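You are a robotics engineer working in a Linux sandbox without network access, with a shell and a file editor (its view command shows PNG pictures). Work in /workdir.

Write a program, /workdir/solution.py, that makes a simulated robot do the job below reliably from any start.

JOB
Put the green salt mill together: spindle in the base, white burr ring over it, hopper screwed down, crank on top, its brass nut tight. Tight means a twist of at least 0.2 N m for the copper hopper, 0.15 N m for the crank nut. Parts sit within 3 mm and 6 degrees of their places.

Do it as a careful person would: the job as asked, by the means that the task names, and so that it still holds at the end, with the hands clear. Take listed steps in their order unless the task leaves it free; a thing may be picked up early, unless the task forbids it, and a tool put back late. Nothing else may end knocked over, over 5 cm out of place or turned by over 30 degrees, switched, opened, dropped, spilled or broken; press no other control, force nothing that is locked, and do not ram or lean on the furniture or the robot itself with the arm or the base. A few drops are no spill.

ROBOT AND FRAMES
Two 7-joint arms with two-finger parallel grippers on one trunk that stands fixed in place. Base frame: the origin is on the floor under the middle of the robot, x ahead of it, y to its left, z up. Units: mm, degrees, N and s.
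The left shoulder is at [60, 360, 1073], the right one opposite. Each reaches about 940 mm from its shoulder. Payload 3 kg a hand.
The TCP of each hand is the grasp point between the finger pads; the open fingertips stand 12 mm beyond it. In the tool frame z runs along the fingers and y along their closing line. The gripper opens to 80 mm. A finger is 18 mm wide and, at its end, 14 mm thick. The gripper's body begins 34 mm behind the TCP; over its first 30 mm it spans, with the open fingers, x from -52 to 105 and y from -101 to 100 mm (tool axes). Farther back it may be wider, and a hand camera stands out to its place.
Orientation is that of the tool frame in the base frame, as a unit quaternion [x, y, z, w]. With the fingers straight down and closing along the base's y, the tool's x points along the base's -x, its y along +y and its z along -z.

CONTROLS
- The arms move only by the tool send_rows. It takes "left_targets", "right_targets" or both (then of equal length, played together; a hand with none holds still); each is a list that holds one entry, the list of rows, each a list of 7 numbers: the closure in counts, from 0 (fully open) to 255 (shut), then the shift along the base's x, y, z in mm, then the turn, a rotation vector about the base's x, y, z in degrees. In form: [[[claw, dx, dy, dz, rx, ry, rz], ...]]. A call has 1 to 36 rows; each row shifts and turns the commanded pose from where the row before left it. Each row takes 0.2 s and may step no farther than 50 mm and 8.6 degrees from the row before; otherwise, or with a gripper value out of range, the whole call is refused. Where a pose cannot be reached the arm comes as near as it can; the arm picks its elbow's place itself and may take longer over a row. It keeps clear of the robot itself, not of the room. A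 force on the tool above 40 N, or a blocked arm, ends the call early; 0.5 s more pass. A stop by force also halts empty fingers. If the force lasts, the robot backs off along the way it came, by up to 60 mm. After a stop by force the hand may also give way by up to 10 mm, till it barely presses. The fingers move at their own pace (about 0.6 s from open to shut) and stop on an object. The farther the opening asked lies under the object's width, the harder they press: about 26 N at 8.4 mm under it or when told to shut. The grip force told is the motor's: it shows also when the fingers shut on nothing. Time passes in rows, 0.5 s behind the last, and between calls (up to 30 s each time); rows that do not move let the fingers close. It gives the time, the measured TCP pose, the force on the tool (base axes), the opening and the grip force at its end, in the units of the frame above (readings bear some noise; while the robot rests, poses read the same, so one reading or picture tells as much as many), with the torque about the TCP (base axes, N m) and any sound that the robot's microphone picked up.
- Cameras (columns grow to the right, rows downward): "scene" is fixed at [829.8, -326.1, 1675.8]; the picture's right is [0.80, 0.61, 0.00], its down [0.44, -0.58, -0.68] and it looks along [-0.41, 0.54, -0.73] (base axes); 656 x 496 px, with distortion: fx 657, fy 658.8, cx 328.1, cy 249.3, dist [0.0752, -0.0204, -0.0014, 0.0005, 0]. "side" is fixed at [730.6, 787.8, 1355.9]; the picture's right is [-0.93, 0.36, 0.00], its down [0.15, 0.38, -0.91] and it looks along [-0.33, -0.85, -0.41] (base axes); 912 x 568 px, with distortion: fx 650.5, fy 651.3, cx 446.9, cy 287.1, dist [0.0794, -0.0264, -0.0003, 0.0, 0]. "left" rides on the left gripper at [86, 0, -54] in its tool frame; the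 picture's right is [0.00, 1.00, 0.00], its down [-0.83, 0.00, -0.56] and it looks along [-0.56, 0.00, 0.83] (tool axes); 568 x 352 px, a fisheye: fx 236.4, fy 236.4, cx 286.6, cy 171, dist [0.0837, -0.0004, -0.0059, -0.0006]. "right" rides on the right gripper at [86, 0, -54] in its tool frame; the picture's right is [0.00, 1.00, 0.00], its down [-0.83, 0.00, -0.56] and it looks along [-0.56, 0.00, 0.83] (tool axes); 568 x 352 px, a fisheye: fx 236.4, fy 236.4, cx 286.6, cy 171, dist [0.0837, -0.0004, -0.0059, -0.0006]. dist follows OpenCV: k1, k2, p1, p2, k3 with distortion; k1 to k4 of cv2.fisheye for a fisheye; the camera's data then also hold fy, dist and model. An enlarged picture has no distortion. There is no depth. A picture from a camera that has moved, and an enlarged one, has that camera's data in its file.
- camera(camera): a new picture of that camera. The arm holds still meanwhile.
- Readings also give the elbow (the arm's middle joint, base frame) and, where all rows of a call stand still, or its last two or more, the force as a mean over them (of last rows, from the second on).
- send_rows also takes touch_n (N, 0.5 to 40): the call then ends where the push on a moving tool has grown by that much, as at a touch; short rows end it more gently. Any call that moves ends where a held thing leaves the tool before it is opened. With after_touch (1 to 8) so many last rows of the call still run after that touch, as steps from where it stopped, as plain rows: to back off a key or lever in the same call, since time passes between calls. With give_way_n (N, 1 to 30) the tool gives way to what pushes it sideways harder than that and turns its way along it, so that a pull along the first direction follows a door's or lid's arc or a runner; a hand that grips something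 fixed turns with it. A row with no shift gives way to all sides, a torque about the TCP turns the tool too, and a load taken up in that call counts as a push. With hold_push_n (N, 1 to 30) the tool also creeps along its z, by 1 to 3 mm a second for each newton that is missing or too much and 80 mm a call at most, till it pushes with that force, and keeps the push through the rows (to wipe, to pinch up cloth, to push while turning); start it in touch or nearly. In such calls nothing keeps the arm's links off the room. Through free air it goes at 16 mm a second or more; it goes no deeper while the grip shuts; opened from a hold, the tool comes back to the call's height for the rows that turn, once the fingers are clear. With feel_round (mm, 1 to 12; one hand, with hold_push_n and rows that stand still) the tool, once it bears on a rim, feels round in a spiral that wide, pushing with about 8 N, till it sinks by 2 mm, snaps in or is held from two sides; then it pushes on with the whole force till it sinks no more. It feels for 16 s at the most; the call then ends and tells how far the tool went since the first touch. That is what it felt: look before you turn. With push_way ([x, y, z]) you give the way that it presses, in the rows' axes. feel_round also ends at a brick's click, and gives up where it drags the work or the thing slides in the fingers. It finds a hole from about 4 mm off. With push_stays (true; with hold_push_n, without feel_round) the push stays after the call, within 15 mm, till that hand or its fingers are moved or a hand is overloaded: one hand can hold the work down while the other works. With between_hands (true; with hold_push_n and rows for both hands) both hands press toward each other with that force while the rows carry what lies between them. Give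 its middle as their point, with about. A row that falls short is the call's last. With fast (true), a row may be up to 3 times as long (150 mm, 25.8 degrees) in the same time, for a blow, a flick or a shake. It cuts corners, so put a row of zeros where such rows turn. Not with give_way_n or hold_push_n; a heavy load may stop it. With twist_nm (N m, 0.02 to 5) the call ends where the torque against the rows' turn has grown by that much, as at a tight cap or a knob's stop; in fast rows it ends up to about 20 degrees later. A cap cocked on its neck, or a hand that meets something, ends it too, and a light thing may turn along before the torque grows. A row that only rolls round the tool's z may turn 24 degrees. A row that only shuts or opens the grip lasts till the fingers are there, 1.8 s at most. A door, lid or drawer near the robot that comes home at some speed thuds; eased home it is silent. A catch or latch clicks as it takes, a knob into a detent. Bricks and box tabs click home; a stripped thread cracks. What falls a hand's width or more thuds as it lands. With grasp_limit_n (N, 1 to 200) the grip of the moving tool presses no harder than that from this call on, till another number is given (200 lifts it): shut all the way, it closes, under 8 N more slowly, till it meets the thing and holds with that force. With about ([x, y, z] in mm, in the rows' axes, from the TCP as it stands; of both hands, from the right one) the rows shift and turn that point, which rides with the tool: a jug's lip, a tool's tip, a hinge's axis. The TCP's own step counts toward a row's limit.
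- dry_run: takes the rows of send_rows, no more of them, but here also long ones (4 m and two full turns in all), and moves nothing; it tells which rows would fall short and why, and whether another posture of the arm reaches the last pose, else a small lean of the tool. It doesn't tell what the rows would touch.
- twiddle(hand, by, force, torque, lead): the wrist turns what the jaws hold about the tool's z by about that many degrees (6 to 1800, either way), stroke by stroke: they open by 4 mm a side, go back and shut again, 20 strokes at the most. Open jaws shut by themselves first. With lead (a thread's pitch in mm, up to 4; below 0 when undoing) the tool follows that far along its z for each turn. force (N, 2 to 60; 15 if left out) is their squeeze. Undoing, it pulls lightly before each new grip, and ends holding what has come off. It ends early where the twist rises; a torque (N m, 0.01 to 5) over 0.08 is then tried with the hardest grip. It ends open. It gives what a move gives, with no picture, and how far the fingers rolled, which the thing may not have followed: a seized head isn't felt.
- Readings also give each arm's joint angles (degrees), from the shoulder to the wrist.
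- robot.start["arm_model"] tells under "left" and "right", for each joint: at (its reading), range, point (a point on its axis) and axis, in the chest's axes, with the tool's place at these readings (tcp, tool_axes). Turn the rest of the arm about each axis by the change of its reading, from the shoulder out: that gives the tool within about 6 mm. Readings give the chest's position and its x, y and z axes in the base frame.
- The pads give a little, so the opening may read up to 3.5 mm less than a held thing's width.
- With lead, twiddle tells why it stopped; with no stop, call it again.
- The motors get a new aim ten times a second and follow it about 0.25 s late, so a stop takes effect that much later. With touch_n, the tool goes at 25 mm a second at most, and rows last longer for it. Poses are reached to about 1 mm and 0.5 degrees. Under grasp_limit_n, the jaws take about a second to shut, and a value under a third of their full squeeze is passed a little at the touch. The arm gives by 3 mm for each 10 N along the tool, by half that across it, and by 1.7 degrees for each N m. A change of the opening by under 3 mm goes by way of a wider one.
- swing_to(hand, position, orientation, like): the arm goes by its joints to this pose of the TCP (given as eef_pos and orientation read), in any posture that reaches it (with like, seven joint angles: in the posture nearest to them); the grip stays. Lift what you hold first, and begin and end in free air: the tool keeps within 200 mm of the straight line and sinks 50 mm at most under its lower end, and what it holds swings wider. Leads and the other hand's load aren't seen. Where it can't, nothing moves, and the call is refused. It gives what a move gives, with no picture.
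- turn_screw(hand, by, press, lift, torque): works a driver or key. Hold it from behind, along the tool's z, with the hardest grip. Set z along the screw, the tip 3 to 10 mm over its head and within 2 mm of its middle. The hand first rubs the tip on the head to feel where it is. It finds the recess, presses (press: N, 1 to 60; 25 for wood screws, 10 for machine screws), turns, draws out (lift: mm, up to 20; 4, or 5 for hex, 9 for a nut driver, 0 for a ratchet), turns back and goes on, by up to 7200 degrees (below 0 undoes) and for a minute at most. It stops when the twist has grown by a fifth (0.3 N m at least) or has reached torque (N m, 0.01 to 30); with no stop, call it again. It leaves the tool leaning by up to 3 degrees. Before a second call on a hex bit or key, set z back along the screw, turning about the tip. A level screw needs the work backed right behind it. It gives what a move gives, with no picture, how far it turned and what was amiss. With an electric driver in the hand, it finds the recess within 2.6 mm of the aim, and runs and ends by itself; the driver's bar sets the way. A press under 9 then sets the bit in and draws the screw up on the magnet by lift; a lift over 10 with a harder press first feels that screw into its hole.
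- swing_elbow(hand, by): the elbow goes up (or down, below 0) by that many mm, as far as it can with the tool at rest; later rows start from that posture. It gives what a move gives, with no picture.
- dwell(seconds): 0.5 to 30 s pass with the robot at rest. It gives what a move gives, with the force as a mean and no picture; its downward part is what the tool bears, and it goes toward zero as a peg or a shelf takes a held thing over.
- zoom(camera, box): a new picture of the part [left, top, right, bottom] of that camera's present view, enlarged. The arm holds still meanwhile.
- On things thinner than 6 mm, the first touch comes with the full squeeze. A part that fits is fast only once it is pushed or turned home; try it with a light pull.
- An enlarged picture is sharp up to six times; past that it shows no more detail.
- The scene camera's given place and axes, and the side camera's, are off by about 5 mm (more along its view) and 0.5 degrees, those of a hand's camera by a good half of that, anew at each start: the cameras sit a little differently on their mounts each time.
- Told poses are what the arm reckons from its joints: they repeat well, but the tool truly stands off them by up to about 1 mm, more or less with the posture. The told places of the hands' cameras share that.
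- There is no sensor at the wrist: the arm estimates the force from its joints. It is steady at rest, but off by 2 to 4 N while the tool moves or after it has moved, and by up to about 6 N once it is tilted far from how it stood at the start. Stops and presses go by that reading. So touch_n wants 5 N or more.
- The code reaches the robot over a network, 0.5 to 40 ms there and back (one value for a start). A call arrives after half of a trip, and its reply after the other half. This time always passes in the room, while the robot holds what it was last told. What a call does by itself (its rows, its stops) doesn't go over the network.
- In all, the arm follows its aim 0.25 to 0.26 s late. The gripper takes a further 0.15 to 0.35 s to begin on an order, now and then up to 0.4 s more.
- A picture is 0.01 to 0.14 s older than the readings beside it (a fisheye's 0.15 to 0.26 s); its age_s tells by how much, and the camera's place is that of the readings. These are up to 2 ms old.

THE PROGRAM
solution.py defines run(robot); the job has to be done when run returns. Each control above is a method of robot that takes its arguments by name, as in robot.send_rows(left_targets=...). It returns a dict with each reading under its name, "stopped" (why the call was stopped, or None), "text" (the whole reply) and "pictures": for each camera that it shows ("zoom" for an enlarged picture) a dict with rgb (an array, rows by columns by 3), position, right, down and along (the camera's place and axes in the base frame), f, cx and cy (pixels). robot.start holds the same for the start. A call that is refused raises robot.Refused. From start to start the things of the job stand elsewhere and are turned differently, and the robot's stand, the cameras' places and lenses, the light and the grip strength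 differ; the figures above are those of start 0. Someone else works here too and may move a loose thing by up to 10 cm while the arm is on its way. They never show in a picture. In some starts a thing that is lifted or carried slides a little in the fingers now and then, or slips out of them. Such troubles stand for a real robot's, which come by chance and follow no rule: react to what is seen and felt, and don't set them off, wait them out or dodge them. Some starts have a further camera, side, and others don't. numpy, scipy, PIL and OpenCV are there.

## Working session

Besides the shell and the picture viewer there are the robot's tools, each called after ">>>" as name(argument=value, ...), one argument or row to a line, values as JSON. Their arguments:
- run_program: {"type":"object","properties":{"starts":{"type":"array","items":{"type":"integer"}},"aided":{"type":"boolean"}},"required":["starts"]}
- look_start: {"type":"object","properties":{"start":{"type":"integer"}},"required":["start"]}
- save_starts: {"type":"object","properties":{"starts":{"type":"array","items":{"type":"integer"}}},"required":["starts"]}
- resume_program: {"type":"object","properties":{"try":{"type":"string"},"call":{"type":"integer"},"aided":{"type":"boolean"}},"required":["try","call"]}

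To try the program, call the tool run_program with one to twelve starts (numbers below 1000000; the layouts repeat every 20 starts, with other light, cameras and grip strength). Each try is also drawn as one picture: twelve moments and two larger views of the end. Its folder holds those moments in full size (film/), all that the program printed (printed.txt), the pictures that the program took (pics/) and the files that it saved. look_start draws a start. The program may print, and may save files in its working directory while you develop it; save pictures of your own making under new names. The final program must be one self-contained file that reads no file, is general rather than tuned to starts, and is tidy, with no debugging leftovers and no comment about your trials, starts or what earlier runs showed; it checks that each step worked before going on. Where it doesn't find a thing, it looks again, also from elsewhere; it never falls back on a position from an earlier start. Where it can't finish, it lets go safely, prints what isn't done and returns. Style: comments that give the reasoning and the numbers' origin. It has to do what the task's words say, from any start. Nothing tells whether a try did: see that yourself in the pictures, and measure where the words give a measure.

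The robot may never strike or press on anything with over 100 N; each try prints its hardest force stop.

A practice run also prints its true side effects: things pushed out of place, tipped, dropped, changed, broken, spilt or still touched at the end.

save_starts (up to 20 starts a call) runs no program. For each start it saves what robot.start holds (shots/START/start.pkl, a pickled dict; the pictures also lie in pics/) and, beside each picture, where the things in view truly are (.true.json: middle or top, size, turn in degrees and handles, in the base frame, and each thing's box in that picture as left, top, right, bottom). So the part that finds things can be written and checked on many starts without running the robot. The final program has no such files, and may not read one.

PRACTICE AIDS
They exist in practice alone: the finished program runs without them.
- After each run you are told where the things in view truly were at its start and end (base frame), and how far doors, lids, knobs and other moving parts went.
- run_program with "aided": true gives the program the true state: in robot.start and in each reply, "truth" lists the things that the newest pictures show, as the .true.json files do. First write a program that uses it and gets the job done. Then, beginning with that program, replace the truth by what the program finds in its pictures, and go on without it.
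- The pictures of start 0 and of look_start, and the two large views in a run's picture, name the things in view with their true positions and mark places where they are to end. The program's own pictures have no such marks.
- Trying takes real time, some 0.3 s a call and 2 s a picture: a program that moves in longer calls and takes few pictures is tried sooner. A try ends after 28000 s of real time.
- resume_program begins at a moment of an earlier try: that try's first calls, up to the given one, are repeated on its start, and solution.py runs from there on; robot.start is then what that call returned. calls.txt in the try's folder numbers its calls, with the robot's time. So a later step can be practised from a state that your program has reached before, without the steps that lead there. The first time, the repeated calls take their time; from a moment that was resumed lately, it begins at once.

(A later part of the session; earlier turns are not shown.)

```bash
cd /workdir; for d in $(ls -d runs/0{24..33}_*); do echo $d; cut -c1-150 $d/printed.txt; done
```

```text
runs/024_start0
  fit#1 ? [547.39, -184.19, 1202.99] ax[-0.0, 0.0] yaw-180.0 s=0.84 moved [-2.6, 1.4, 0.8]
  fit#2 ? [374.79, 155.11, 1257.89] ax[-0.0, -0.0] yaw-180.0 s=0.90 moved [-2.1, 0.9, -0.1]
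left mount [-2.11 -0.91 -0.11] [ 84.49  -0.71 -54.31]
right mount [-2.61 -1.41  0.79] [ 82.89  -1.01 -53.01]
  fit#3 BASE [525.94, 153.89, 917.36] ax[0.0, 0.0] yaw0.0 s=0.83 moved [-1.1, -0.1, -0.6]
runs/024_start1
  fit#1 ? [463.27, -258.07, 1258.74] ax[-0.1, 0.1] yaw-180.0 s=0.91 moved [1.6, 0.1, 4.4]
  fit#2 ? [420.33, 62.47, 1259.8] ax[0.0, -0.0] yaw180.0 s=0.88 moved [0.1, -0.6, 1.6]
left mount [0.13 0.63 1.6 ] [ 86.63   0.33 -52.6 ]
right mount [ 1.56 -0.14  4.44] [ 88.17   0.47 -49.79]
  fit#3 BASE [570.9, 64.46, 918.55] ax[0.0, 0.0] yaw0.0 s=0.79 moved [0.9, 1.5, 0.5]
runs/024_start2
  fit#1 ? [578.09, -268.16, 1180.13] ax[-0.1, 0.0] yaw179.9 s=0.86 moved [0.4, -3.5, -2.9]
  fit#2 ? [339.31, 90.43, 1252.55] ax[-0.0, 0.0] yaw180.0 s=0.84 moved [1.7, 0.2, -4.8]
left mount [ 1.71 -0.23 -4.75] [ 87.91   0.27 -59.05]
right mount [ 0.4   3.46 -2.87] [ 86.81   2.49 -56.99]
  fit#3 BASE [488.06, 88.89, 917.02] ax[0.0, 0.0] yaw0.0 s=0.70 moved [0.1, -1.1, -1.0]
runs/024_start3
  fit#1 ? [608.86, 116.46, 1240.78] ax[0.0, 0.0] yaw-180.0 s=0.81 moved [1.7, -1.7, 2.0]
  fit#2 ? [492.18, -81.72, 1259.23] ax[0.0, 0.0] yaw-180.0 s=0.83 moved [-1.9, -4.3, 0.8]
left mount [1.66 1.74 1.98] [ 87.86   1.54 -52.42]
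right mount [-1.92  4.32  0.83] [ 84.38   4.92 -53.57]
  fit#3 BASE [645.32, -76.98, 918.38] ax[0.0, 0.0] yaw0.0 s=0.79 moved [1.3, 0.0, 0.4]
runs/024_start4
  fit#1 ? [631.02, 161.24, 1195.75] ax[0.0, 0.0] yaw180.0 s=0.87 moved [3.9, -1.9, -3.1]
  fit#2 ? [465.79, -66.46, 1255.52] ax[-0.0, 0.0] yaw180.0 s=0.85 moved [-1.7, 0.6, -2.3]
left mount [ 3.92  1.86 -3.05] [ 90.02   2.16 -57.55]
right mount [-1.71 -0.64 -2.28] [ 84.09  -1.24 -56.28]
  fit#3 BASE [618.64, -66.85, 917.45] ax[0.0, 0.0] yaw0.0 s=0.62 moved [0.6, 0.2, -0.6]
runs/024_start5
  fit#1 ? [589.16, 251.01, 1231.88] ax[-0.0, -0.0] yaw180.0 s=0.85 moved [-6.4, -2.2, 5.7]
  fit#2 ? [361.7, -12.56, 1252.41] ax[-0.0, 0.0] yaw-180.0 s=0.86 moved [0.8, -4.7, -5.5]
left mount [-6.44  2.19  5.68] [ 79.46   2.19 -48.62]
right mount [ 0.79  4.66 -5.49] [ 87.59   4.46 -59.89]
  fit#3 BASE [511.96, -8.25, 918.38] ax[0.0, 0.0] yaw0.0 s=0.73 moved [1.0, -0.2, 0.4]
runs/024_start6
  fit#1 ? [605.93, -302.45, 1242.25] ax[0.0, -0.1] yaw-180.0 s=0.85 moved [2.1, 3.3, -1.2]
  fit#2 ? [272.65, 50.52, 1261.5] ax[0.0, 0.1] yaw180.0 s=0.81 moved [0.7, 0.2, 3.4]
left mount [ 0.75 -0.22  3.4 ] [ 87.55   0.29 -50.8 ]
right mount [ 2.13 -3.25 -1.24] [ 87.73  -3.26 -55.34]
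  fit#3 BASE [422.23, 50.47, 916.66] ax[0.0, 0.0] yaw0.0 s=0.79 moved [0.2, 0.5, -1.3]
runs/024_start7
  fit#1 ? [494.16, -236.87, 1238.93] ax[0.0, 0.0] yaw-180.0 s=0.86 moved [-0.6, -3.5, 3.0]
  fit#2 ? [425.54, 72.12, 1257.82] ax[0.0, 0.0] yaw180.0 s=0.86 moved [0.2, 1.5, -0.2]
left mount [ 0.24 -1.52 -0.18] [ 86.04  -1.32 -54.78]
right mount [-0.64  3.47  3.03] [ 85.86   2.67 -51.17]
  fit#3 BASE [575.37, 69.87, 915.54] ax[0.0, 0.0] yaw0.0 s=0.72 moved [-0.6, -0.1, -2.5]
runs/024_start8
  fit#1 ? [516.63, -74.71, 1280.48] ax[0.0, 0.0] yaw-180.0 s=0.87 moved [3.4, 2.6, 3.7]
  fit#2 ? [337.53, 256.62, 1255.05] ax[0.0, 0.0] yaw-180.0 s=0.87 moved [2.3, -0.1, -2.7]
left mount [ 2.33  0.08 -2.65] [ 88.43   0.38 -56.65]
right mount [ 3.43 -2.59  3.68] [ 88.93  -3.19 -50.82]
  fit#3 BASE [484.02, 256.88, 915.8] ax[0.0, 0.0] yaw0.0 s=0.66 moved [-1.0, -0.1, -2.2]
runs/024_start9
  fit#1 ? [549.72, 132.46, 1277.1] ax[0.0, 0.1] yaw180.0 s=0.89 moved [2.2, 0.2, -1.7]
  fit#2 ? [428.03, -23.73, 1260.31] ax[-0.0, 0.0] yaw-179.9 s=0.85 moved [-1.9, 3.7, 1.7]
left mount [ 2.22 -0.16 -1.7 ] [ 88.82  -0.15 -56.1 ]
right mount [-1.86 -3.68  1.71] [ 83.93  -2.91 -52.99]
  fit#3 BASE [580.61, -26.06, 917.79] ax[0.0, 0.0] yaw0.0 s=0.74 moved [0.6, 0.9, -0.2]ls: cannot access 'runs/025_*': No such file or directory
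ls: cannot access 'runs/026_*': No such file or directory
ls: cannot access 'runs/027_*': No such file or directory
ls: cannot access 'runs/028_*': No such file or directory
ls: cannot access 'runs/029_*': No such file or directory
ls: cannot access 'runs/030_*': No such file or directory
ls: cannot access 'runs/031_*': No such file or directory
ls: cannot access 'runs/032_*': No such file or directory
ls: cannot access 'runs/033_*': No such file or directory
```

```bash
cd /workdir && ls && cat build.sh && wc -l src/*.py && cat src/0_head.py src/1_geometry.py
```

```text
ba.py
ba2.py
ba3.py
build.sh
dev.py
devtail.py
e1.py
e10.py
e11.py
e12.py
e13.py
e2.py
e3.py
e4.py
e5.py
e6.py
e7.py
e8.py
e9.py
exp_lib.py
fits.py
geo.pkl
lib.py
mont.py
ov.py
pics
runs
sheet.py
shots
solution.py
src
start0
survey.py
t1.py
t2.py
v
vis0.py
#!/bin/bash
cd /workdir; cat src/*.py "$@" > solution.py; cat src/*.py > lib.py
   11 src/0_head.py
  183 src/1_geometry.py
  119 src/2_shapes.py
  271 src/3_vision.py
  175 src/4_arm.py
  759 total
"""Put the salt mill together: spindle, burr ring, hopper, crank, nut."""
import itertools

import cv2
import numpy as np
from scipy.optimize import least_squares
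from scipy.spatial.transform import Rotation

EX, EY, EZ = np.eye(3)


# ---------------------------------------------------------------------------
# Poses
# ---------------------------------------------------------------------------

def unit(v):
    v = np.asarray(v, float)
    return v / np.maximum(np.linalg.norm(v, axis=-1, keepdims=True), 1e-9)


def turn(vector):
    """Rotation matrix (or a stack of them) of a rotation vector in degrees."""
    return Rotation.from_rotvec(np.array(vector, float), degrees=True).as_matrix()


def turn_of(matrix):
    return Rotation.from_matrix(matrix).as_rotvec(degrees=True)


def angle_between(a, b):
    return float(np.degrees(np.arccos(np.clip(unit(a) @ unit(b), -1, 1))))


def swing(a, b):
    """The shortest rotation that takes direction a to direction b."""
    return turn(unit(np.cross(a, b)) * angle_between(a, b))


def bearing(v):
    return float(np.degrees(np.arctan2(v[1], v[0])))


def heading(degrees):
    return turn(EZ * degrees) @ EX


def wrap(angle, period=360.0):
    return (angle + period / 2) % period - period / 2


def apart(a, b):
    """Distance seen from above."""
    return float(np.hypot(a[0] - b[0], a[1] - b[1]))


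class Pose:
    """A place p and axes R. Called with points, it takes them to the parent frame."""

    def __init__(self, p=(0, 0, 0), R=np.eye(3)):
        self.p, self.R = np.array(p, float), np.array(R, float)

    def __call__(self, points):
        return np.asarray(points, float) @ self.R.T + self.p

    def __matmul__(self, other):
        return Pose(self(other.p), self.R @ other.R)

    def inverse(self):
        return Pose(-self.R.T @ self.p, self.R.T)

    def shifted(self, by):
        return Pose(self.p + by, self.R)

    def turned(self, vector, about):
        R = turn(vector)
        return Pose(R @ (self.p - about) + about, R @ self.R)

    @property
    def axis(self):
        return self.R[:, 2]


# ---------------------------------------------------------------------------
# What the parts look like (mm; each in its own frame, z up from its foot).
# All sizes were measured from enlarged hand camera pictures.
# ---------------------------------------------------------------------------

class Shape:
    """A thing as the edges that a camera sees of it.

    bodies: (x, outline) of solids of revolution; they hide what is behind them
    rims:   (x, radius, z) of circular edges
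    flanks: (x, r0, z0, r1, z1) of cylinders and cones, seen by their two sides
    lines:  (from, to) of straight edges
    boxes:  (low corner, high corner) of further solids
    """
    CELL = 0.125

    def __init__(self, bodies=(), rims=(), flanks=(), lines=(), boxes=()):
        self.bodies, self.rims, self.flanks = list(bodies), list(rims), list(flanks)
        self.boxes = boxes
        self.sections = [(x, self._filled(outline)) for x, outline in bodies]
        self.cloud = self._surface()
        points, tangents = [np.zeros((0, 3))], [np.zeros((0, 3))]
        for x, r, z in rims:
            a = np.linspace(0, 2 * np.pi, int(np.clip(4 * r, 24, 100)), endpoint=False)
            points.append(np.c_[x + r * np.cos(a), r * np.sin(a), z + 0 * a])
            tangents.append(np.c_[-np.sin(a), np.cos(a), 0 * a])
        for a, b in lines:
            along = self._along(a, b)
            points.append(along[0])
            tangents.append(along[1])
        self.points, self.tangents = np.vstack(points), np.vstack(tangents)

    @staticmethod
    def _along(a, b):
        a, b = np.array(a, float), np.array(b, float)
        n = int(np.clip(np.linalg.norm(b - a) / 1.2, 5, 40))
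        return a + (np.arange(n)[:, None] + 1) / (n + 1) * (b - a), np.tile(unit(b - a), (n, 1))

    def _filled(self, outline):
        """The body's section, shrunk by 0.4 mm so that it does not hide its own edges."""
        corners = np.round(np.array(outline) / self.CELL).astype(np.int32)
        width, height = corners.max(0) + 2
        half = cv2.fillPoly(np.zeros((height, width), np.uint8), [corners], 1)
        whole = cv2.erode(np.hstack([half[:, ::-1], half]), np.ones((7, 7)), borderValue=0)
        return whole[:, width:] > 0

    def _surface(self):
        """Points about 5 mm apart all over the solids, for judging clearance."""
        points = [np.zeros((0, 3))]
        for x, outline in self.bodies:
            for a, b in zip(outline, outline[1:] + outline[:1]):
                for r, z in np.linspace(a, b, 1 + int(np.hypot(*np.subtract(a, b)) / 5), False):
                    around = np.linspace(0, 2 * np.pi, 4 + int(1.3 * r), False)
                    points.append(np.c_[x + r * np.cos(around), r * np.sin(around), z + 0 * around])
        for low, high in self.boxes:
            points.append(list(itertools.product(np.linspace(low[0], high[0], 15),
                                                 *zip(low[1:], high[1:]))))
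        return np.vstack(points)

    def topped(self, other, height):
        """This shape with another round one on the same axis, its foot at that height."""
        return Shape(
            self.bodies + [(x, [(r, z + height) for r, z in outline]) for x, outline in other.bodies],
            self.rims + [(x, r, z + height) for x, r, z in other.rims],
            self.flanks + [(x, r0, z0 + height, r1, z1 + height) for x, r0, z0, r1, z1 in other.flanks])

    def hides(self, points, eye):
        way = unit(eye - points)
        hidden = np.zeros(len(points), bool)
        for x, section in self.sections:
            nearest = ((np.array([x, 0, 0]) - points)[:, :2] * way[:, :2]).sum(1)
            nearest /= np.maximum((way[:, :2] ** 2).sum(1), 1e-6)
            first = np.clip(nearest - 90, 0.5, 60)
            steps = (first[:, None] + np.arange(0, 150, 0.75))[..., None]
            q = (points[:, None] + steps * way[:, None]).astype(np.float32) / self.CELL
            r = np.hypot(q[..., 0] - x / self.CELL, q[..., 1]).astype(int)
            z = q[..., 2].astype(int)
            hidden |= section[np.clip(z, 0, len(section) - 1),
                              np.minimum(r, section.shape[1] - 1)].any(1)
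        for low, high in self.boxes:
            with np.errstate(divide="ignore", invalid="ignore"):
                a, b = (np.array(low) - points) / way, (np.array(high) - points) / way
            enters, leaves = np.minimum(a, b).max(1), np.maximum(a, b).min(1)
            hidden |= leaves > np.maximum(enters, 0) + 0.5
        return hidden

    def edges(self, pose, eye, blockers=()):
        """Points and tangents, in the shape's frame, of the edges in sight of the eye."""
        own_eye = pose.inverse()(eye)
        points, tangents = [self.points], [self.tangents]
        for x, r0, z0, r1, z1 in self.flanks:
            dx, dy, height = own_eye - (x, 0, z0)
            grazing = (r0 + (r1 - r0) * height / (z1 - z0)) / max(np.hypot(dx, dy), 1e-6)
            for side in (-1, 1) if abs(grazing) < 1 else ():
                a = np.arctan2(dy, dx) + side * np.arccos(grazing)
                along = self._along((x + r0 * np.cos(a), r0 * np.sin(a), z0),
                                    (x + r1 * np.cos(a), r1 * np.sin(a), z1))
                points.append(along[0])
                tangents.append(along[1])
        points, tangents = np.vstack(points), np.vstack(tangents)
        seen = ~self.hides(points, own_eye)
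        for shape, place in blockers:
            seen &= ~shape.hides((place.inverse() @ pose)(points), place.inverse()(eye))
        return points[seen], tangents[seen]


def hexagon(across_flats, z):
    """Its edges; two of them lie across x."""
    corners = [heading(30 + 60 * k) * across_flats / np.sqrt(3) + EZ * z for k in range(7)]
    return list(zip(corners, corners[1:]))
```

```bash
cd /workdir && cat src/2_shapes.py src/3_vision.py
```

```text
BASE = Shape(
    bodies=[(0, [(0, 0), (54, 0), (55, 1), (55, 9), (40, 22), (32, 40), (32, 59), (25, 59),
                 (25, 69), (24, 70), (21.5, 70), (20.5, 69), (20.5, 56), (5.5, 56), (4.3, 55),
                 (4.3, 40), (0, 40)])],
    rims=[(0, 54.7, 0.8), (0, 54.9, 9.2), (0, 31.9, 59), (0, 25, 68.9), (0, 24, 70),
          (0, 21.5, 70), (0, 20.4, 68.9), (0, 20.5, 56), (0, 5.5, 56), (0, 4.3, 54.9)],
    flanks=[(0, 32, 40, 32, 59)])
SPINDLE = Shape(
    bodies=[(0, [(0, 0), (3, 0), (4, 1), (4, 13), (15, 13), (7.5, 33), (6, 33), (6, 97.6),
                 (4, 97.6), (4, 107), (3, 107), (3, 115.6), (2, 116.7), (0, 116.7)])],
    rims=[(0, 15.05, 13.1), (0, 6, 97.6), (0, 2, 116.7)],
    flanks=[(0, 4, 1, 4, 13), (0, 15, 13, 8, 33), (0, 6, 33, 6, 97.6),
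            (0, 4.3, 97.6, 4.3, 106), (0, 2.9, 108, 2.9, 115)])
RING = Shape(
    bodies=[(0, [(15.5, 0), (19, 0), (20, 1), (20, 21), (19.3, 22), (16, 22), (14, 10)])],
    rims=[(0, 20, 1), (0, 20, 21), (0, 19.3, 22), (0, 15.95, 22)],
    flanks=[(0, 20, 1, 20, 21)])
HOPPER = Shape(
    bodies=[(0, [(25.5, 0), (29, 0), (29, 17), (27.5, 20), (27.5, 70), (28.5, 72), (27.8, 74),
                 (25.7, 74), (25.7, 30), (16, 14), (25.5, 12)])],
    rims=[(0, 29, 0), (0, 28.45, 71.9), (0, 27.8, 74), (0, 25.75, 74), (0, 10.5, 74),
          (0, 6.6, 74)],
    flanks=[(0, 29, 0, 29, 17), (0, 27.45, 20, 27.45, 70)])
NUT = Shape(
    bodies=[(0, [(0, 0), (12, 0), (12, 12), (7, 17), (0, 17)])],
    rims=[(0, 12, 0.8), (0, 12, 12), (0, 7, 17)],
    flanks=[(0, 12, 1, 12, 12)])
# The spindle's upper end alone: shaft, hexagon and threaded tip.
SPINDLE_END = Shape(
    bodies=[(0, [(0, 60), (6, 60), (6, 97.6), (4.1, 97.6), (4.1, 106.5), (2.9, 107.6),
                 (2.9, 115.6), (2, 116.7), (0, 116.7)])],
    rims=[(0, 6, 97.6), (0, 2, 116.7)],
    flanks=[(0, 6, 90, 6, 97.6), (0, 2.9, 108, 2.9, 115)],
    lines=hexagon(8.1, 97.7) + hexagon(8.1, 106.7) + hexagon(6.7, 107.7)
    + [(corner, corner + 9 * EZ) for corner, _ in hexagon(8.1, 97.7)])
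# The crank's frame is at its hub, x along its arm.
KNOB_X = 80.0
CRANK = Shape(
    bodies=[(0, [(4.5, 0), (11, 0), (11, 10.2), (4.5, 10.2)]),
            (KNOB_X, [(0, 4), (6.5, 4), (7, 12), (11.3, 19), (11.3, 31), (6, 37), (0, 38)])],
    boxes=[((8, -5.7, 0.3), (86.7, 5.7, 3.9))],
    rims=[(0, 10.95, 0), (0, 10.95, 10.2), (KNOB_X, 11.3, 31)],
    flanks=[(0, 10.95, 0, 10.95, 10.2), (KNOB_X, 11.3, 20, 11.3, 31)],
    lines=hexagon(8.4, 10.2)
    + [((10, y, z), (87, y, z)) for y in (-6, 6) for z in (0, 4.2)]
    + [((87.1, -6, z), (87.1, 6, z)) for z in (0, 4.2)])


class Part:
    """A part of the mill.

    tint:  its colour against the table's as log(red / green), log(blue / green)
    seat:  how high its foot is over the table in the finished mill
    width: what the fingers close on, and grip: how far up from its foot
    lying: the tilt at which it rests on its side
    """

    def __init__(self, name, shape, tint, seat=0.0, width=0.0, grip=0.0, lying=None):
        self.name, self.shape, self.tint, self.seat = name, shape, tint, seat
        self.width, self.grip, self.lying = width, grip, lying
        self.round = not any(x for x, _ in shape.bodies)
        self.middle = (shape.cloud.min(0) + shape.cloud.max(0)) / 2
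        self.radius = float(np.linalg.norm(shape.cloud - self.middle, axis=1).max())
        self.height = float(shape.cloud[:, 2].max())

    def resting(self, tilt):
        """Its pose when it rests at that tilt with its middle over the origin."""
        pose = Pose(R=turn(EY * tilt))
        return pose.shifted(-np.r_[pose(self.middle)[:2], pose(self.shape.cloud)[:, 2].min()])


GREEN, COPPER, BRASS, PLAIN = (-0.45, -0.3), (0.4, -0.4), (0.12, -0.7), (0.0, 0.0)
# The spindle's cone stands on the pocket's floor (56), its pin 13 below; the ring is on
# that floor too; the hopper on the shoulder; the crank on the shaft's end; the nut on that.
spindle = Part("spindle", SPINDLE, PLAIN, seat=43.0, width=12, grip=86, lying=96.1)
ring = Part("burr ring", RING, PLAIN, seat=56.0, width=40, grip=14.5, lying=90)
hopper = Part("hopper", HOPPER, COPPER, seat=59.5, width=55, grip=61, lying=90.4)
crank = Part("crank", CRANK, None, seat=140.6, width=22, grip=5)
nut = Part("nut", NUT, BRASS, seat=150.8, width=24, grip=6, lying=90)
PARTS = (spindle, ring, hopper, crank, nut)

# The dark pads run from 5 mm behind the TCP to the fingertips, so their middle is here:
PAD_MIDDLE = 3.5


def pad_edges(width):
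    """The outlines of both pads as the hand's camera sees them, in the tool frame."""
    lines = [((8.75, 9.3, -5.2), (8.75, 9.3, 7.8)), ((8.75, 8.15, -5.2), (-8.75, 8.15, -5.2)),
             ((-8.75, 1, -5.2), (-8.75, 8.15, -5.2)), ((8.75, 1, -5.2), (8.75, 8.15, -5.2)),
             ((8.75, 2, 9.85), (8.75, 12, 9.85))]
    return Shape(lines=[[(x, side * (width / 2 + y), z) for x, y, z in line]
                        for line in lines for side in (-1, 1)])


# Boxes in the tool frame: the palm, the body behind it, a box on it, camera, its stalk, wrist.
PALM = [((-22, -102, -100), (22, 102, -35)), ((-32, -102, -100), (32, 102, -50))]
BODY = PALM + [((-53, -22, -86), (-22, 22, -43)), ((68, -16, -78), (106, 16, -34)),
               ((30, -8, -105), (70, 8, -68)), ((-58, -90, -300), (58, 90, -100))]


def fingers(width):
    boxes = []
    for side in (-1, 1):
        for x, y0, y1, z0, z1 in ((9, 0, 14, -5, 12), (11, 8, 27, -35, -5)):
            ys = sorted((side * (width / 2 + y0), side * (width / 2 + y1)))
            boxes.append(((-x, ys[0], z0), (x, ys[1], z1)))
    return boxes


def corners(boxes):
    return np.array([corner for low, high in boxes for corner in itertools.product(*zip(low, high))])


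def gap(boxes, hand, cloud):
    """The least distance between boxes of the hand and a cloud of points."""
    points = hand.inverse()(cloud).astype(np.float32)[:, None]
    low, high = np.array(boxes, np.float32).transpose(1, 0, 2)
    outside = np.maximum(np.maximum(low - points, points - high), 0)
    return float(np.sqrt((outside ** 2).sum(2).min(initial=1e6)))


# ---------------------------------------------------------------------------
# Seeing: shapes are matched to the edges of a picture. Only an edge's
# direction counts, so the light and the colour cast do not matter.
# ---------------------------------------------------------------------------

# True shapes match 0.7 to 0.95 of their edges; chance arrangements stay under 0.5.
SURE = 0.55


def sample(image, where):
    """The image's values at an (n, m, 2) array of pixel places; zero outside it."""
    where = np.asarray(where, np.float32)
    return np.vstack([cv2.remap(image, where[k:k + 30000], None, cv2.INTER_LINEAR)
                      for k in range(0, len(where), 30000)])


def camera_pose(picture):
    axes = np.array([picture["right"], picture["down"], picture["along"]], float).T
    return Pose(picture["position"], Rotation.from_matrix(axes).as_matrix())


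class View:
    """A picture with its camera; blockers are (shape, pose) of what stands in the way."""

    def __init__(self, picture):
        self.rgb = np.asarray(picture["rgb"])
        self.camera = camera_pose(picture)
        self.focal = np.array([picture["f"], picture.get("fy", picture["f"])], np.float32)
        self.centre = np.array([picture["cx"], picture["cy"]], np.float32)
        self.model, self.dist = picture.get("model"), picture.get("dist")
        self.blockers, self.tool = [], None
        # The root evens out the contrast of black, green and white parts.
        self.tones = np.sqrt(self.rgb.astype(np.float32) / 255 + 0.01)
        self._fields = {}

    def project(self, points):
        q = (np.asarray(points, np.float32) - self.camera.p.astype(np.float32)) \
            @ self.camera.R.astype(np.float32)
        xy = q[..., :2] / np.maximum(q[..., 2:], 1e-3)
        if self.model is not None:
            k = [float(v) for v in self.dist]
            r = np.maximum(np.linalg.norm(xy, axis=-1, keepdims=True), 1e-6)
            if self.model == "fisheye":
                a = np.arctan(r)
                xy = xy / r * a * np.polyval(k[::-1] + [1], a * a)
            else:
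                r2, x, y = np.minimum(r * r, 2), xy[..., :1], xy[..., 1:]
                xy = xy * np.polyval([k[4], k[1], k[0], 1], r2) + np.concatenate(
                    [2 * k[2] * x * y + k[3] * (r2 + 2 * x * x),
                     2 * k[3] * x * y + k[2] * (r2 + 2 * y * y)], axis=-1)
        return xy * self.focal + self.centre

    def contains(self, pixels, margin=3):
        return ((pixels >= margin) & (pixels < np.array(self.rgb.shape[1::-1]) - margin)).all(-1)

    def scale(self, point):
        """Pixels for each mm at that point."""
        offset = point - self.camera.p
        depth = np.linalg.norm(offset) if self.model == "fisheye" else offset @ self.camera.axis
        return float(self.focal[0] / max(depth, 20))

    def normals(self, points, tangents):
        along = unit(self.project(points + 0.25 * tangents) - self.project(points - 0.25 * tangents))
        return along[..., ::-1] * (-1, 1)

    def field(self, spread):
        """Edge directions as doubled angles, of length up to 1, smeared over spread pixels."""
        spread = 2 ** (round(2 * np.log2(spread)) / 2) if spread > 0.8 else 0
        if 0 not in self._fields:
            smooth = cv2.GaussianBlur(self.tones, (0, 0), 0.9)
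            gx = cv2.Sobel(smooth, cv2.CV_32F, 1, 0) / 8
            gy = cv2.Sobel(smooth, cv2.CV_32F, 0, 1) / 8
            power = (gx * gx + gy * gy).sum(2)
            # Most of any picture is blank, so the median is its grain.
            grain = 6 * np.median(power) + 1e-5
            self._fields[0] = (np.dstack([(gx * gx - gy * gy).sum(2), (2 * gx * gy).sum(2)])
                               / (power + grain)[..., None]).astype(np.float32)
        if spread not in self._fields:
            self._fields[spread] = cv2.GaussianBlur(self._fields[0], (0, 0), spread)
        return self._fields[spread]

    def roughness(self):
        """0 where the picture is blank or softly shaded, up to 1 on the edges of things."""
        smooth = cv2.GaussianBlur(self.tones, (0, 0), 1.2)
        slope = np.hypot(*(cv2.Sobel(smooth, cv2.CV_32F, k, 1 - k) / 8 for k in (0, 1))).max(2)
        return np.clip((slope - 3 * np.median(slope) - 0.001) / 0.005, 0, 1)

    def agreement(self, points, tangents, slack=0.0):
        """For (n, m, 3) edge points: how well the picture's edges run along them, -1 to 1."""
        normal = self.normals(points, tangents)
        found = sample(self.field(slack * self.scale(points.reshape(-1, 3).mean(0))),
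                       self.project(points))
        return (found[..., 0] * (normal[..., 0] ** 2 - normal[..., 1] ** 2)
                + found[..., 1] * 2 * normal[..., 0] * normal[..., 1])

    def nearest_edges(self, pixels, normals, reach):
        """Offset along each normal to the best edge within reach pixels, and its weight."""
        steps = np.arange(-reach - 1, reach + 1.01, 0.5)
        if "smooth" not in self._fields:
            self._fields["smooth"] = cv2.GaussianBlur(self.tones, (0, 0), 1.0)
        values = sample(self._fields["smooth"], pixels[:, None] + steps[:, None] * normals[:, None])
        slope, steps = np.linalg.norm(values[:, 2:] - values[:, :-2], axis=2), steps[1:-1]
        peaks = slope[:, 1:-1] * ((slope[:, 1:-1] >= slope[:, 2:]) & (slope[:, 1:-1] > slope[:, :-2]))
        best = (peaks * np.exp(-0.5 * (steps[1:-1] / reach) ** 2)).argmax(1)
        rows = np.arange(len(pixels))
        a, b, c = slope[rows, best], slope[rows, best + 1], slope[rows, best + 2]
        offset = steps[best + 1] + np.clip(0.25 * (a - c) / np.minimum(a - 2 * b + c, -1e-9), -0.5, 0.5)
        there = sample(self.field(0), (pixels + offset[:, None] * normals)[:, None])[:, 0]
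        along = (there[:, 0] * (normals[:, 0] ** 2 - normals[:, 1] ** 2)
                 + there[:, 1] * 2 * normals[:, 0] * normals[:, 1])
        return offset, np.clip(along, 0, 1) ** 2 * (peaks[rows, best] > 0)

    def edges_of(self, shape, pose):
        points, tangents = shape.edges(pose, self.camera.p, self.blockers)
        inside = self.contains(self.project(pose(points)))
        return points[inside], tangents[inside]


class Freedom:
    """One way in which a pose is unsure: a shift along, or with `about` a turn round, a way.

    span is how far to search on either side; the fit takes half of it as the likely error.
    """

    def __init__(self, way, span, about=None):
        self.way, self.span, self.about = unit(way), span, about

    def moved(self, pose, by):
        if self.about is None:
            return pose.shifted(self.way * by)
        return pose.turned(self.way * by, self.about)

    def rate(self, points):
        if self.about is None:
            return np.tile(self.way, (len(points), 1))
        return np.cross(self.way, points - self.about) * np.pi / 180


def shifts(*spans, axes=np.eye(3)):
    return [Freedom(axes[:, k], span) for k, span in enumerate(spans) if span]


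def match(shape, pose, views):
    """The share of the shape's visible edges that the pictures confirm."""
    scores = []
    for view in views:
        points, tangents = view.edges_of(shape, pose)
        if len(points):
            scores.append(view.agreement(pose(points)[None], (tangents @ pose.R.T)[None])[0])
    return float(np.hstack(scores).mean()) if sum(map(len, scores)) > 15 else 0.0


def scan(shape, pose, views, freedoms, step, keep=1):
    """The best poses on a grid whose neighbours lie about step mm apart."""
    edges = [(view, *view.edges_of(shape, pose)) for view in views]
    edges = [(view, points[::1 + len(points) // 150], tangents[::1 + len(points) // 150])
             for view, points, tangents in edges if len(points)]
    if not edges:
        return [pose]
    cloud = pose(np.vstack([points for _, points, _ in edges]))
    R, p, sizes = pose.R[None], pose.p[None], []
    for freedom in freedoms:
        speed = np.sqrt((freedom.rate(cloud) ** 2).sum(1).mean())
        n = int(round(freedom.span * speed / step))
        moves = [freedom.moved(Pose(), by)
                 for by in np.linspace(-1, 1, 2 * n + 1) * freedom.span * (n > 0)]
        turns, places = np.array([m.R for m in moves]), np.array([m.p for m in moves])
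        p = (np.einsum("mij,nj->nmi", turns, p) + places).reshape(-1, 3)
        R = np.einsum("mij,njk->nmik", turns, R).reshape(-1, 3, 3)
        sizes.append(len(moves))
    score = np.zeros(len(p))
    for view, points, tangents in edges:
        for k in range(0, len(p), 4000):
            axes = R[k:k + 4000].transpose(0, 2, 1)
            score[k:k + 4000] += view.agreement(points @ axes + p[k:k + 4000, None],
                                                tangents @ axes, 0.6 * step).sum(1)
    cells = np.array(np.unravel_index(np.arange(len(p)), sizes)).T
    best = []
    while len(best) < keep and np.isfinite(score.max()):
        k = score.argmax()
        best.append(Pose(p[k], R[k]))
        score[np.abs(cells - cells[k]).max(1) <= 1] = -np.inf
    return best


def refine(shape, pose, views, freedoms, reach):
    """Draw the shape's edges onto the nearest picture edges, from reach mm down to 0.3."""
    total = np.zeros(len(freedoms))
    likely = np.diag([2 / freedom.span for freedom in freedoms])
    edges = [(view, *view.edges_of(shape, pose)) for view in views]
    for width in np.geomspace(max(reach, 0.3), 0.3, 5):
        rates, offsets, weights = [], [], []
        for view, points, tangents in edges:
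            if len(points) < 5:
                continue
            points, scale = pose(points), view.scale(pose(points).mean(0))
            pixels, normals = view.project(points), view.normals(points, tangents @ pose.R.T)
            offset, weight = view.nearest_edges(pixels, normals, max(2, round(width * scale)))
            noise = max(0.6, 0.25 * width * scale)
            rates.append(np.array([((view.project(points + 0.1 * freedom.rate(points)) - pixels)
                                    * normals).sum(1) * 10 for freedom in freedoms]).T / noise)
            offsets.append(offset / noise)
            weights.append(weight)
        if not rates:
            break
        rates, offsets, weights = np.vstack(rates), np.hstack(offsets), np.hstack(weights)
        move = np.zeros(len(freedoms))
        for _ in range(8):
            # Neighbouring points err alike, so each counts as a tenth of a measurement.
            w = np.sqrt(0.1 * weights / (1 + (rates @ move - offsets) ** 2))
            move = np.linalg.lstsq(np.vstack([rates * w[:, None], likely]),
                                   np.r_[offsets * w, -likely @ total], rcond=None)[0]
        for freedom, by in zip(freedoms, move):
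            pose = freedom.moved(pose, by)
        total += move
    return pose


def fit(shape, guess, views, freedoms, step=1.0, keep=4):
    """The pose near the guess that suits the pictures best, and how well it does."""
    poses = [refine(shape, pose, views, freedoms, step)
             for pose in scan(shape, guess, views, freedoms, step, keep)]
    scores = [match(shape, pose, views) for pose in poses]
    pose = refine(shape, poses[int(np.argmax(scores))], views, freedoms, 0.4)
    return pose, match(shape, pose, views)


def spots(shape, rest, view, places, is_round, step, keep):
    """The likeliest poses of a resting shape among places on the table, step mm apart."""
    # Counted from the direction to the camera, a shape looks much the same at all places.
    away = turn(EZ * np.degrees(np.arctan2(*(places - view.camera.p).T[1::-1]))[:, None])
    typical = np.argsort(np.linalg.norm(places - view.camera.p, axis=1))[len(places) // 2]
    reach = np.sqrt((rest(shape.cloud)[:, :2] ** 2).sum(1).mean())
    spins = [0] if is_round else np.linspace(0, 360, int(2 * np.pi * reach / step), False)
    models = [Pose(R=turn(EZ * spin)) @ rest for spin in spins]
    scores = []
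    for model in models:
        points, tangents = shape.edges(Pose(places[typical], away[typical]) @ model, view.camera.p)
        some = slice(None, None, 1 + len(points) // (90 if is_round else 60))
        axes = away.transpose(0, 2, 1)
        scores.append(view.agreement(model(points[some]) @ axes + places[:, None],
                                     tangents[some] @ model.R.T @ axes, 0.5 * step).mean(1))
    score, spin = np.max(scores, axis=0), np.argmax(scores, axis=0)
    best = []
    while len(best) < keep and score.max() > 0:
        k = score.argmax()
        best.append(Pose(places[k], away[k]) @ models[spin[k]])
        score[np.linalg.norm(places - places[k], axis=1) < 12] = 0
    return best


def tint_of(shape, pose, view):
    """The shape's colour against that of the table round it."""
    points = shape.cloud[::1 + len(shape.cloud) // 300]
    points = pose(points[~shape.hides(points, pose.inverse()(view.camera.p))])
    middle = np.r_[points.mean(0)[:2], points[:, 2].min()]
    around = np.array([middle + r * heading(a) for a in range(0, 360, 10) for r in (45, 70, 95)])
    colours = []
    for where in view.project(points), view.project(around):
        where = where[view.contains(where)].astype(int)
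        colours.append(np.log(view.rgb[where[:, 1], where[:, 0]] + 8.0).reshape(-1, 3))
    if min(map(len, colours)) < 3:
        return np.full(2, np.inf)
    # The table is the brighter half of the surroundings; the rest is shadow, floor or things.
    table = colours[1][colours[1].sum(1) >= np.median(colours[1].sum(1))]
    own, white = (np.median(c[:, [0, 2]] - c[:, [1]], axis=0) for c in (colours[0], table))
    return own - white
```

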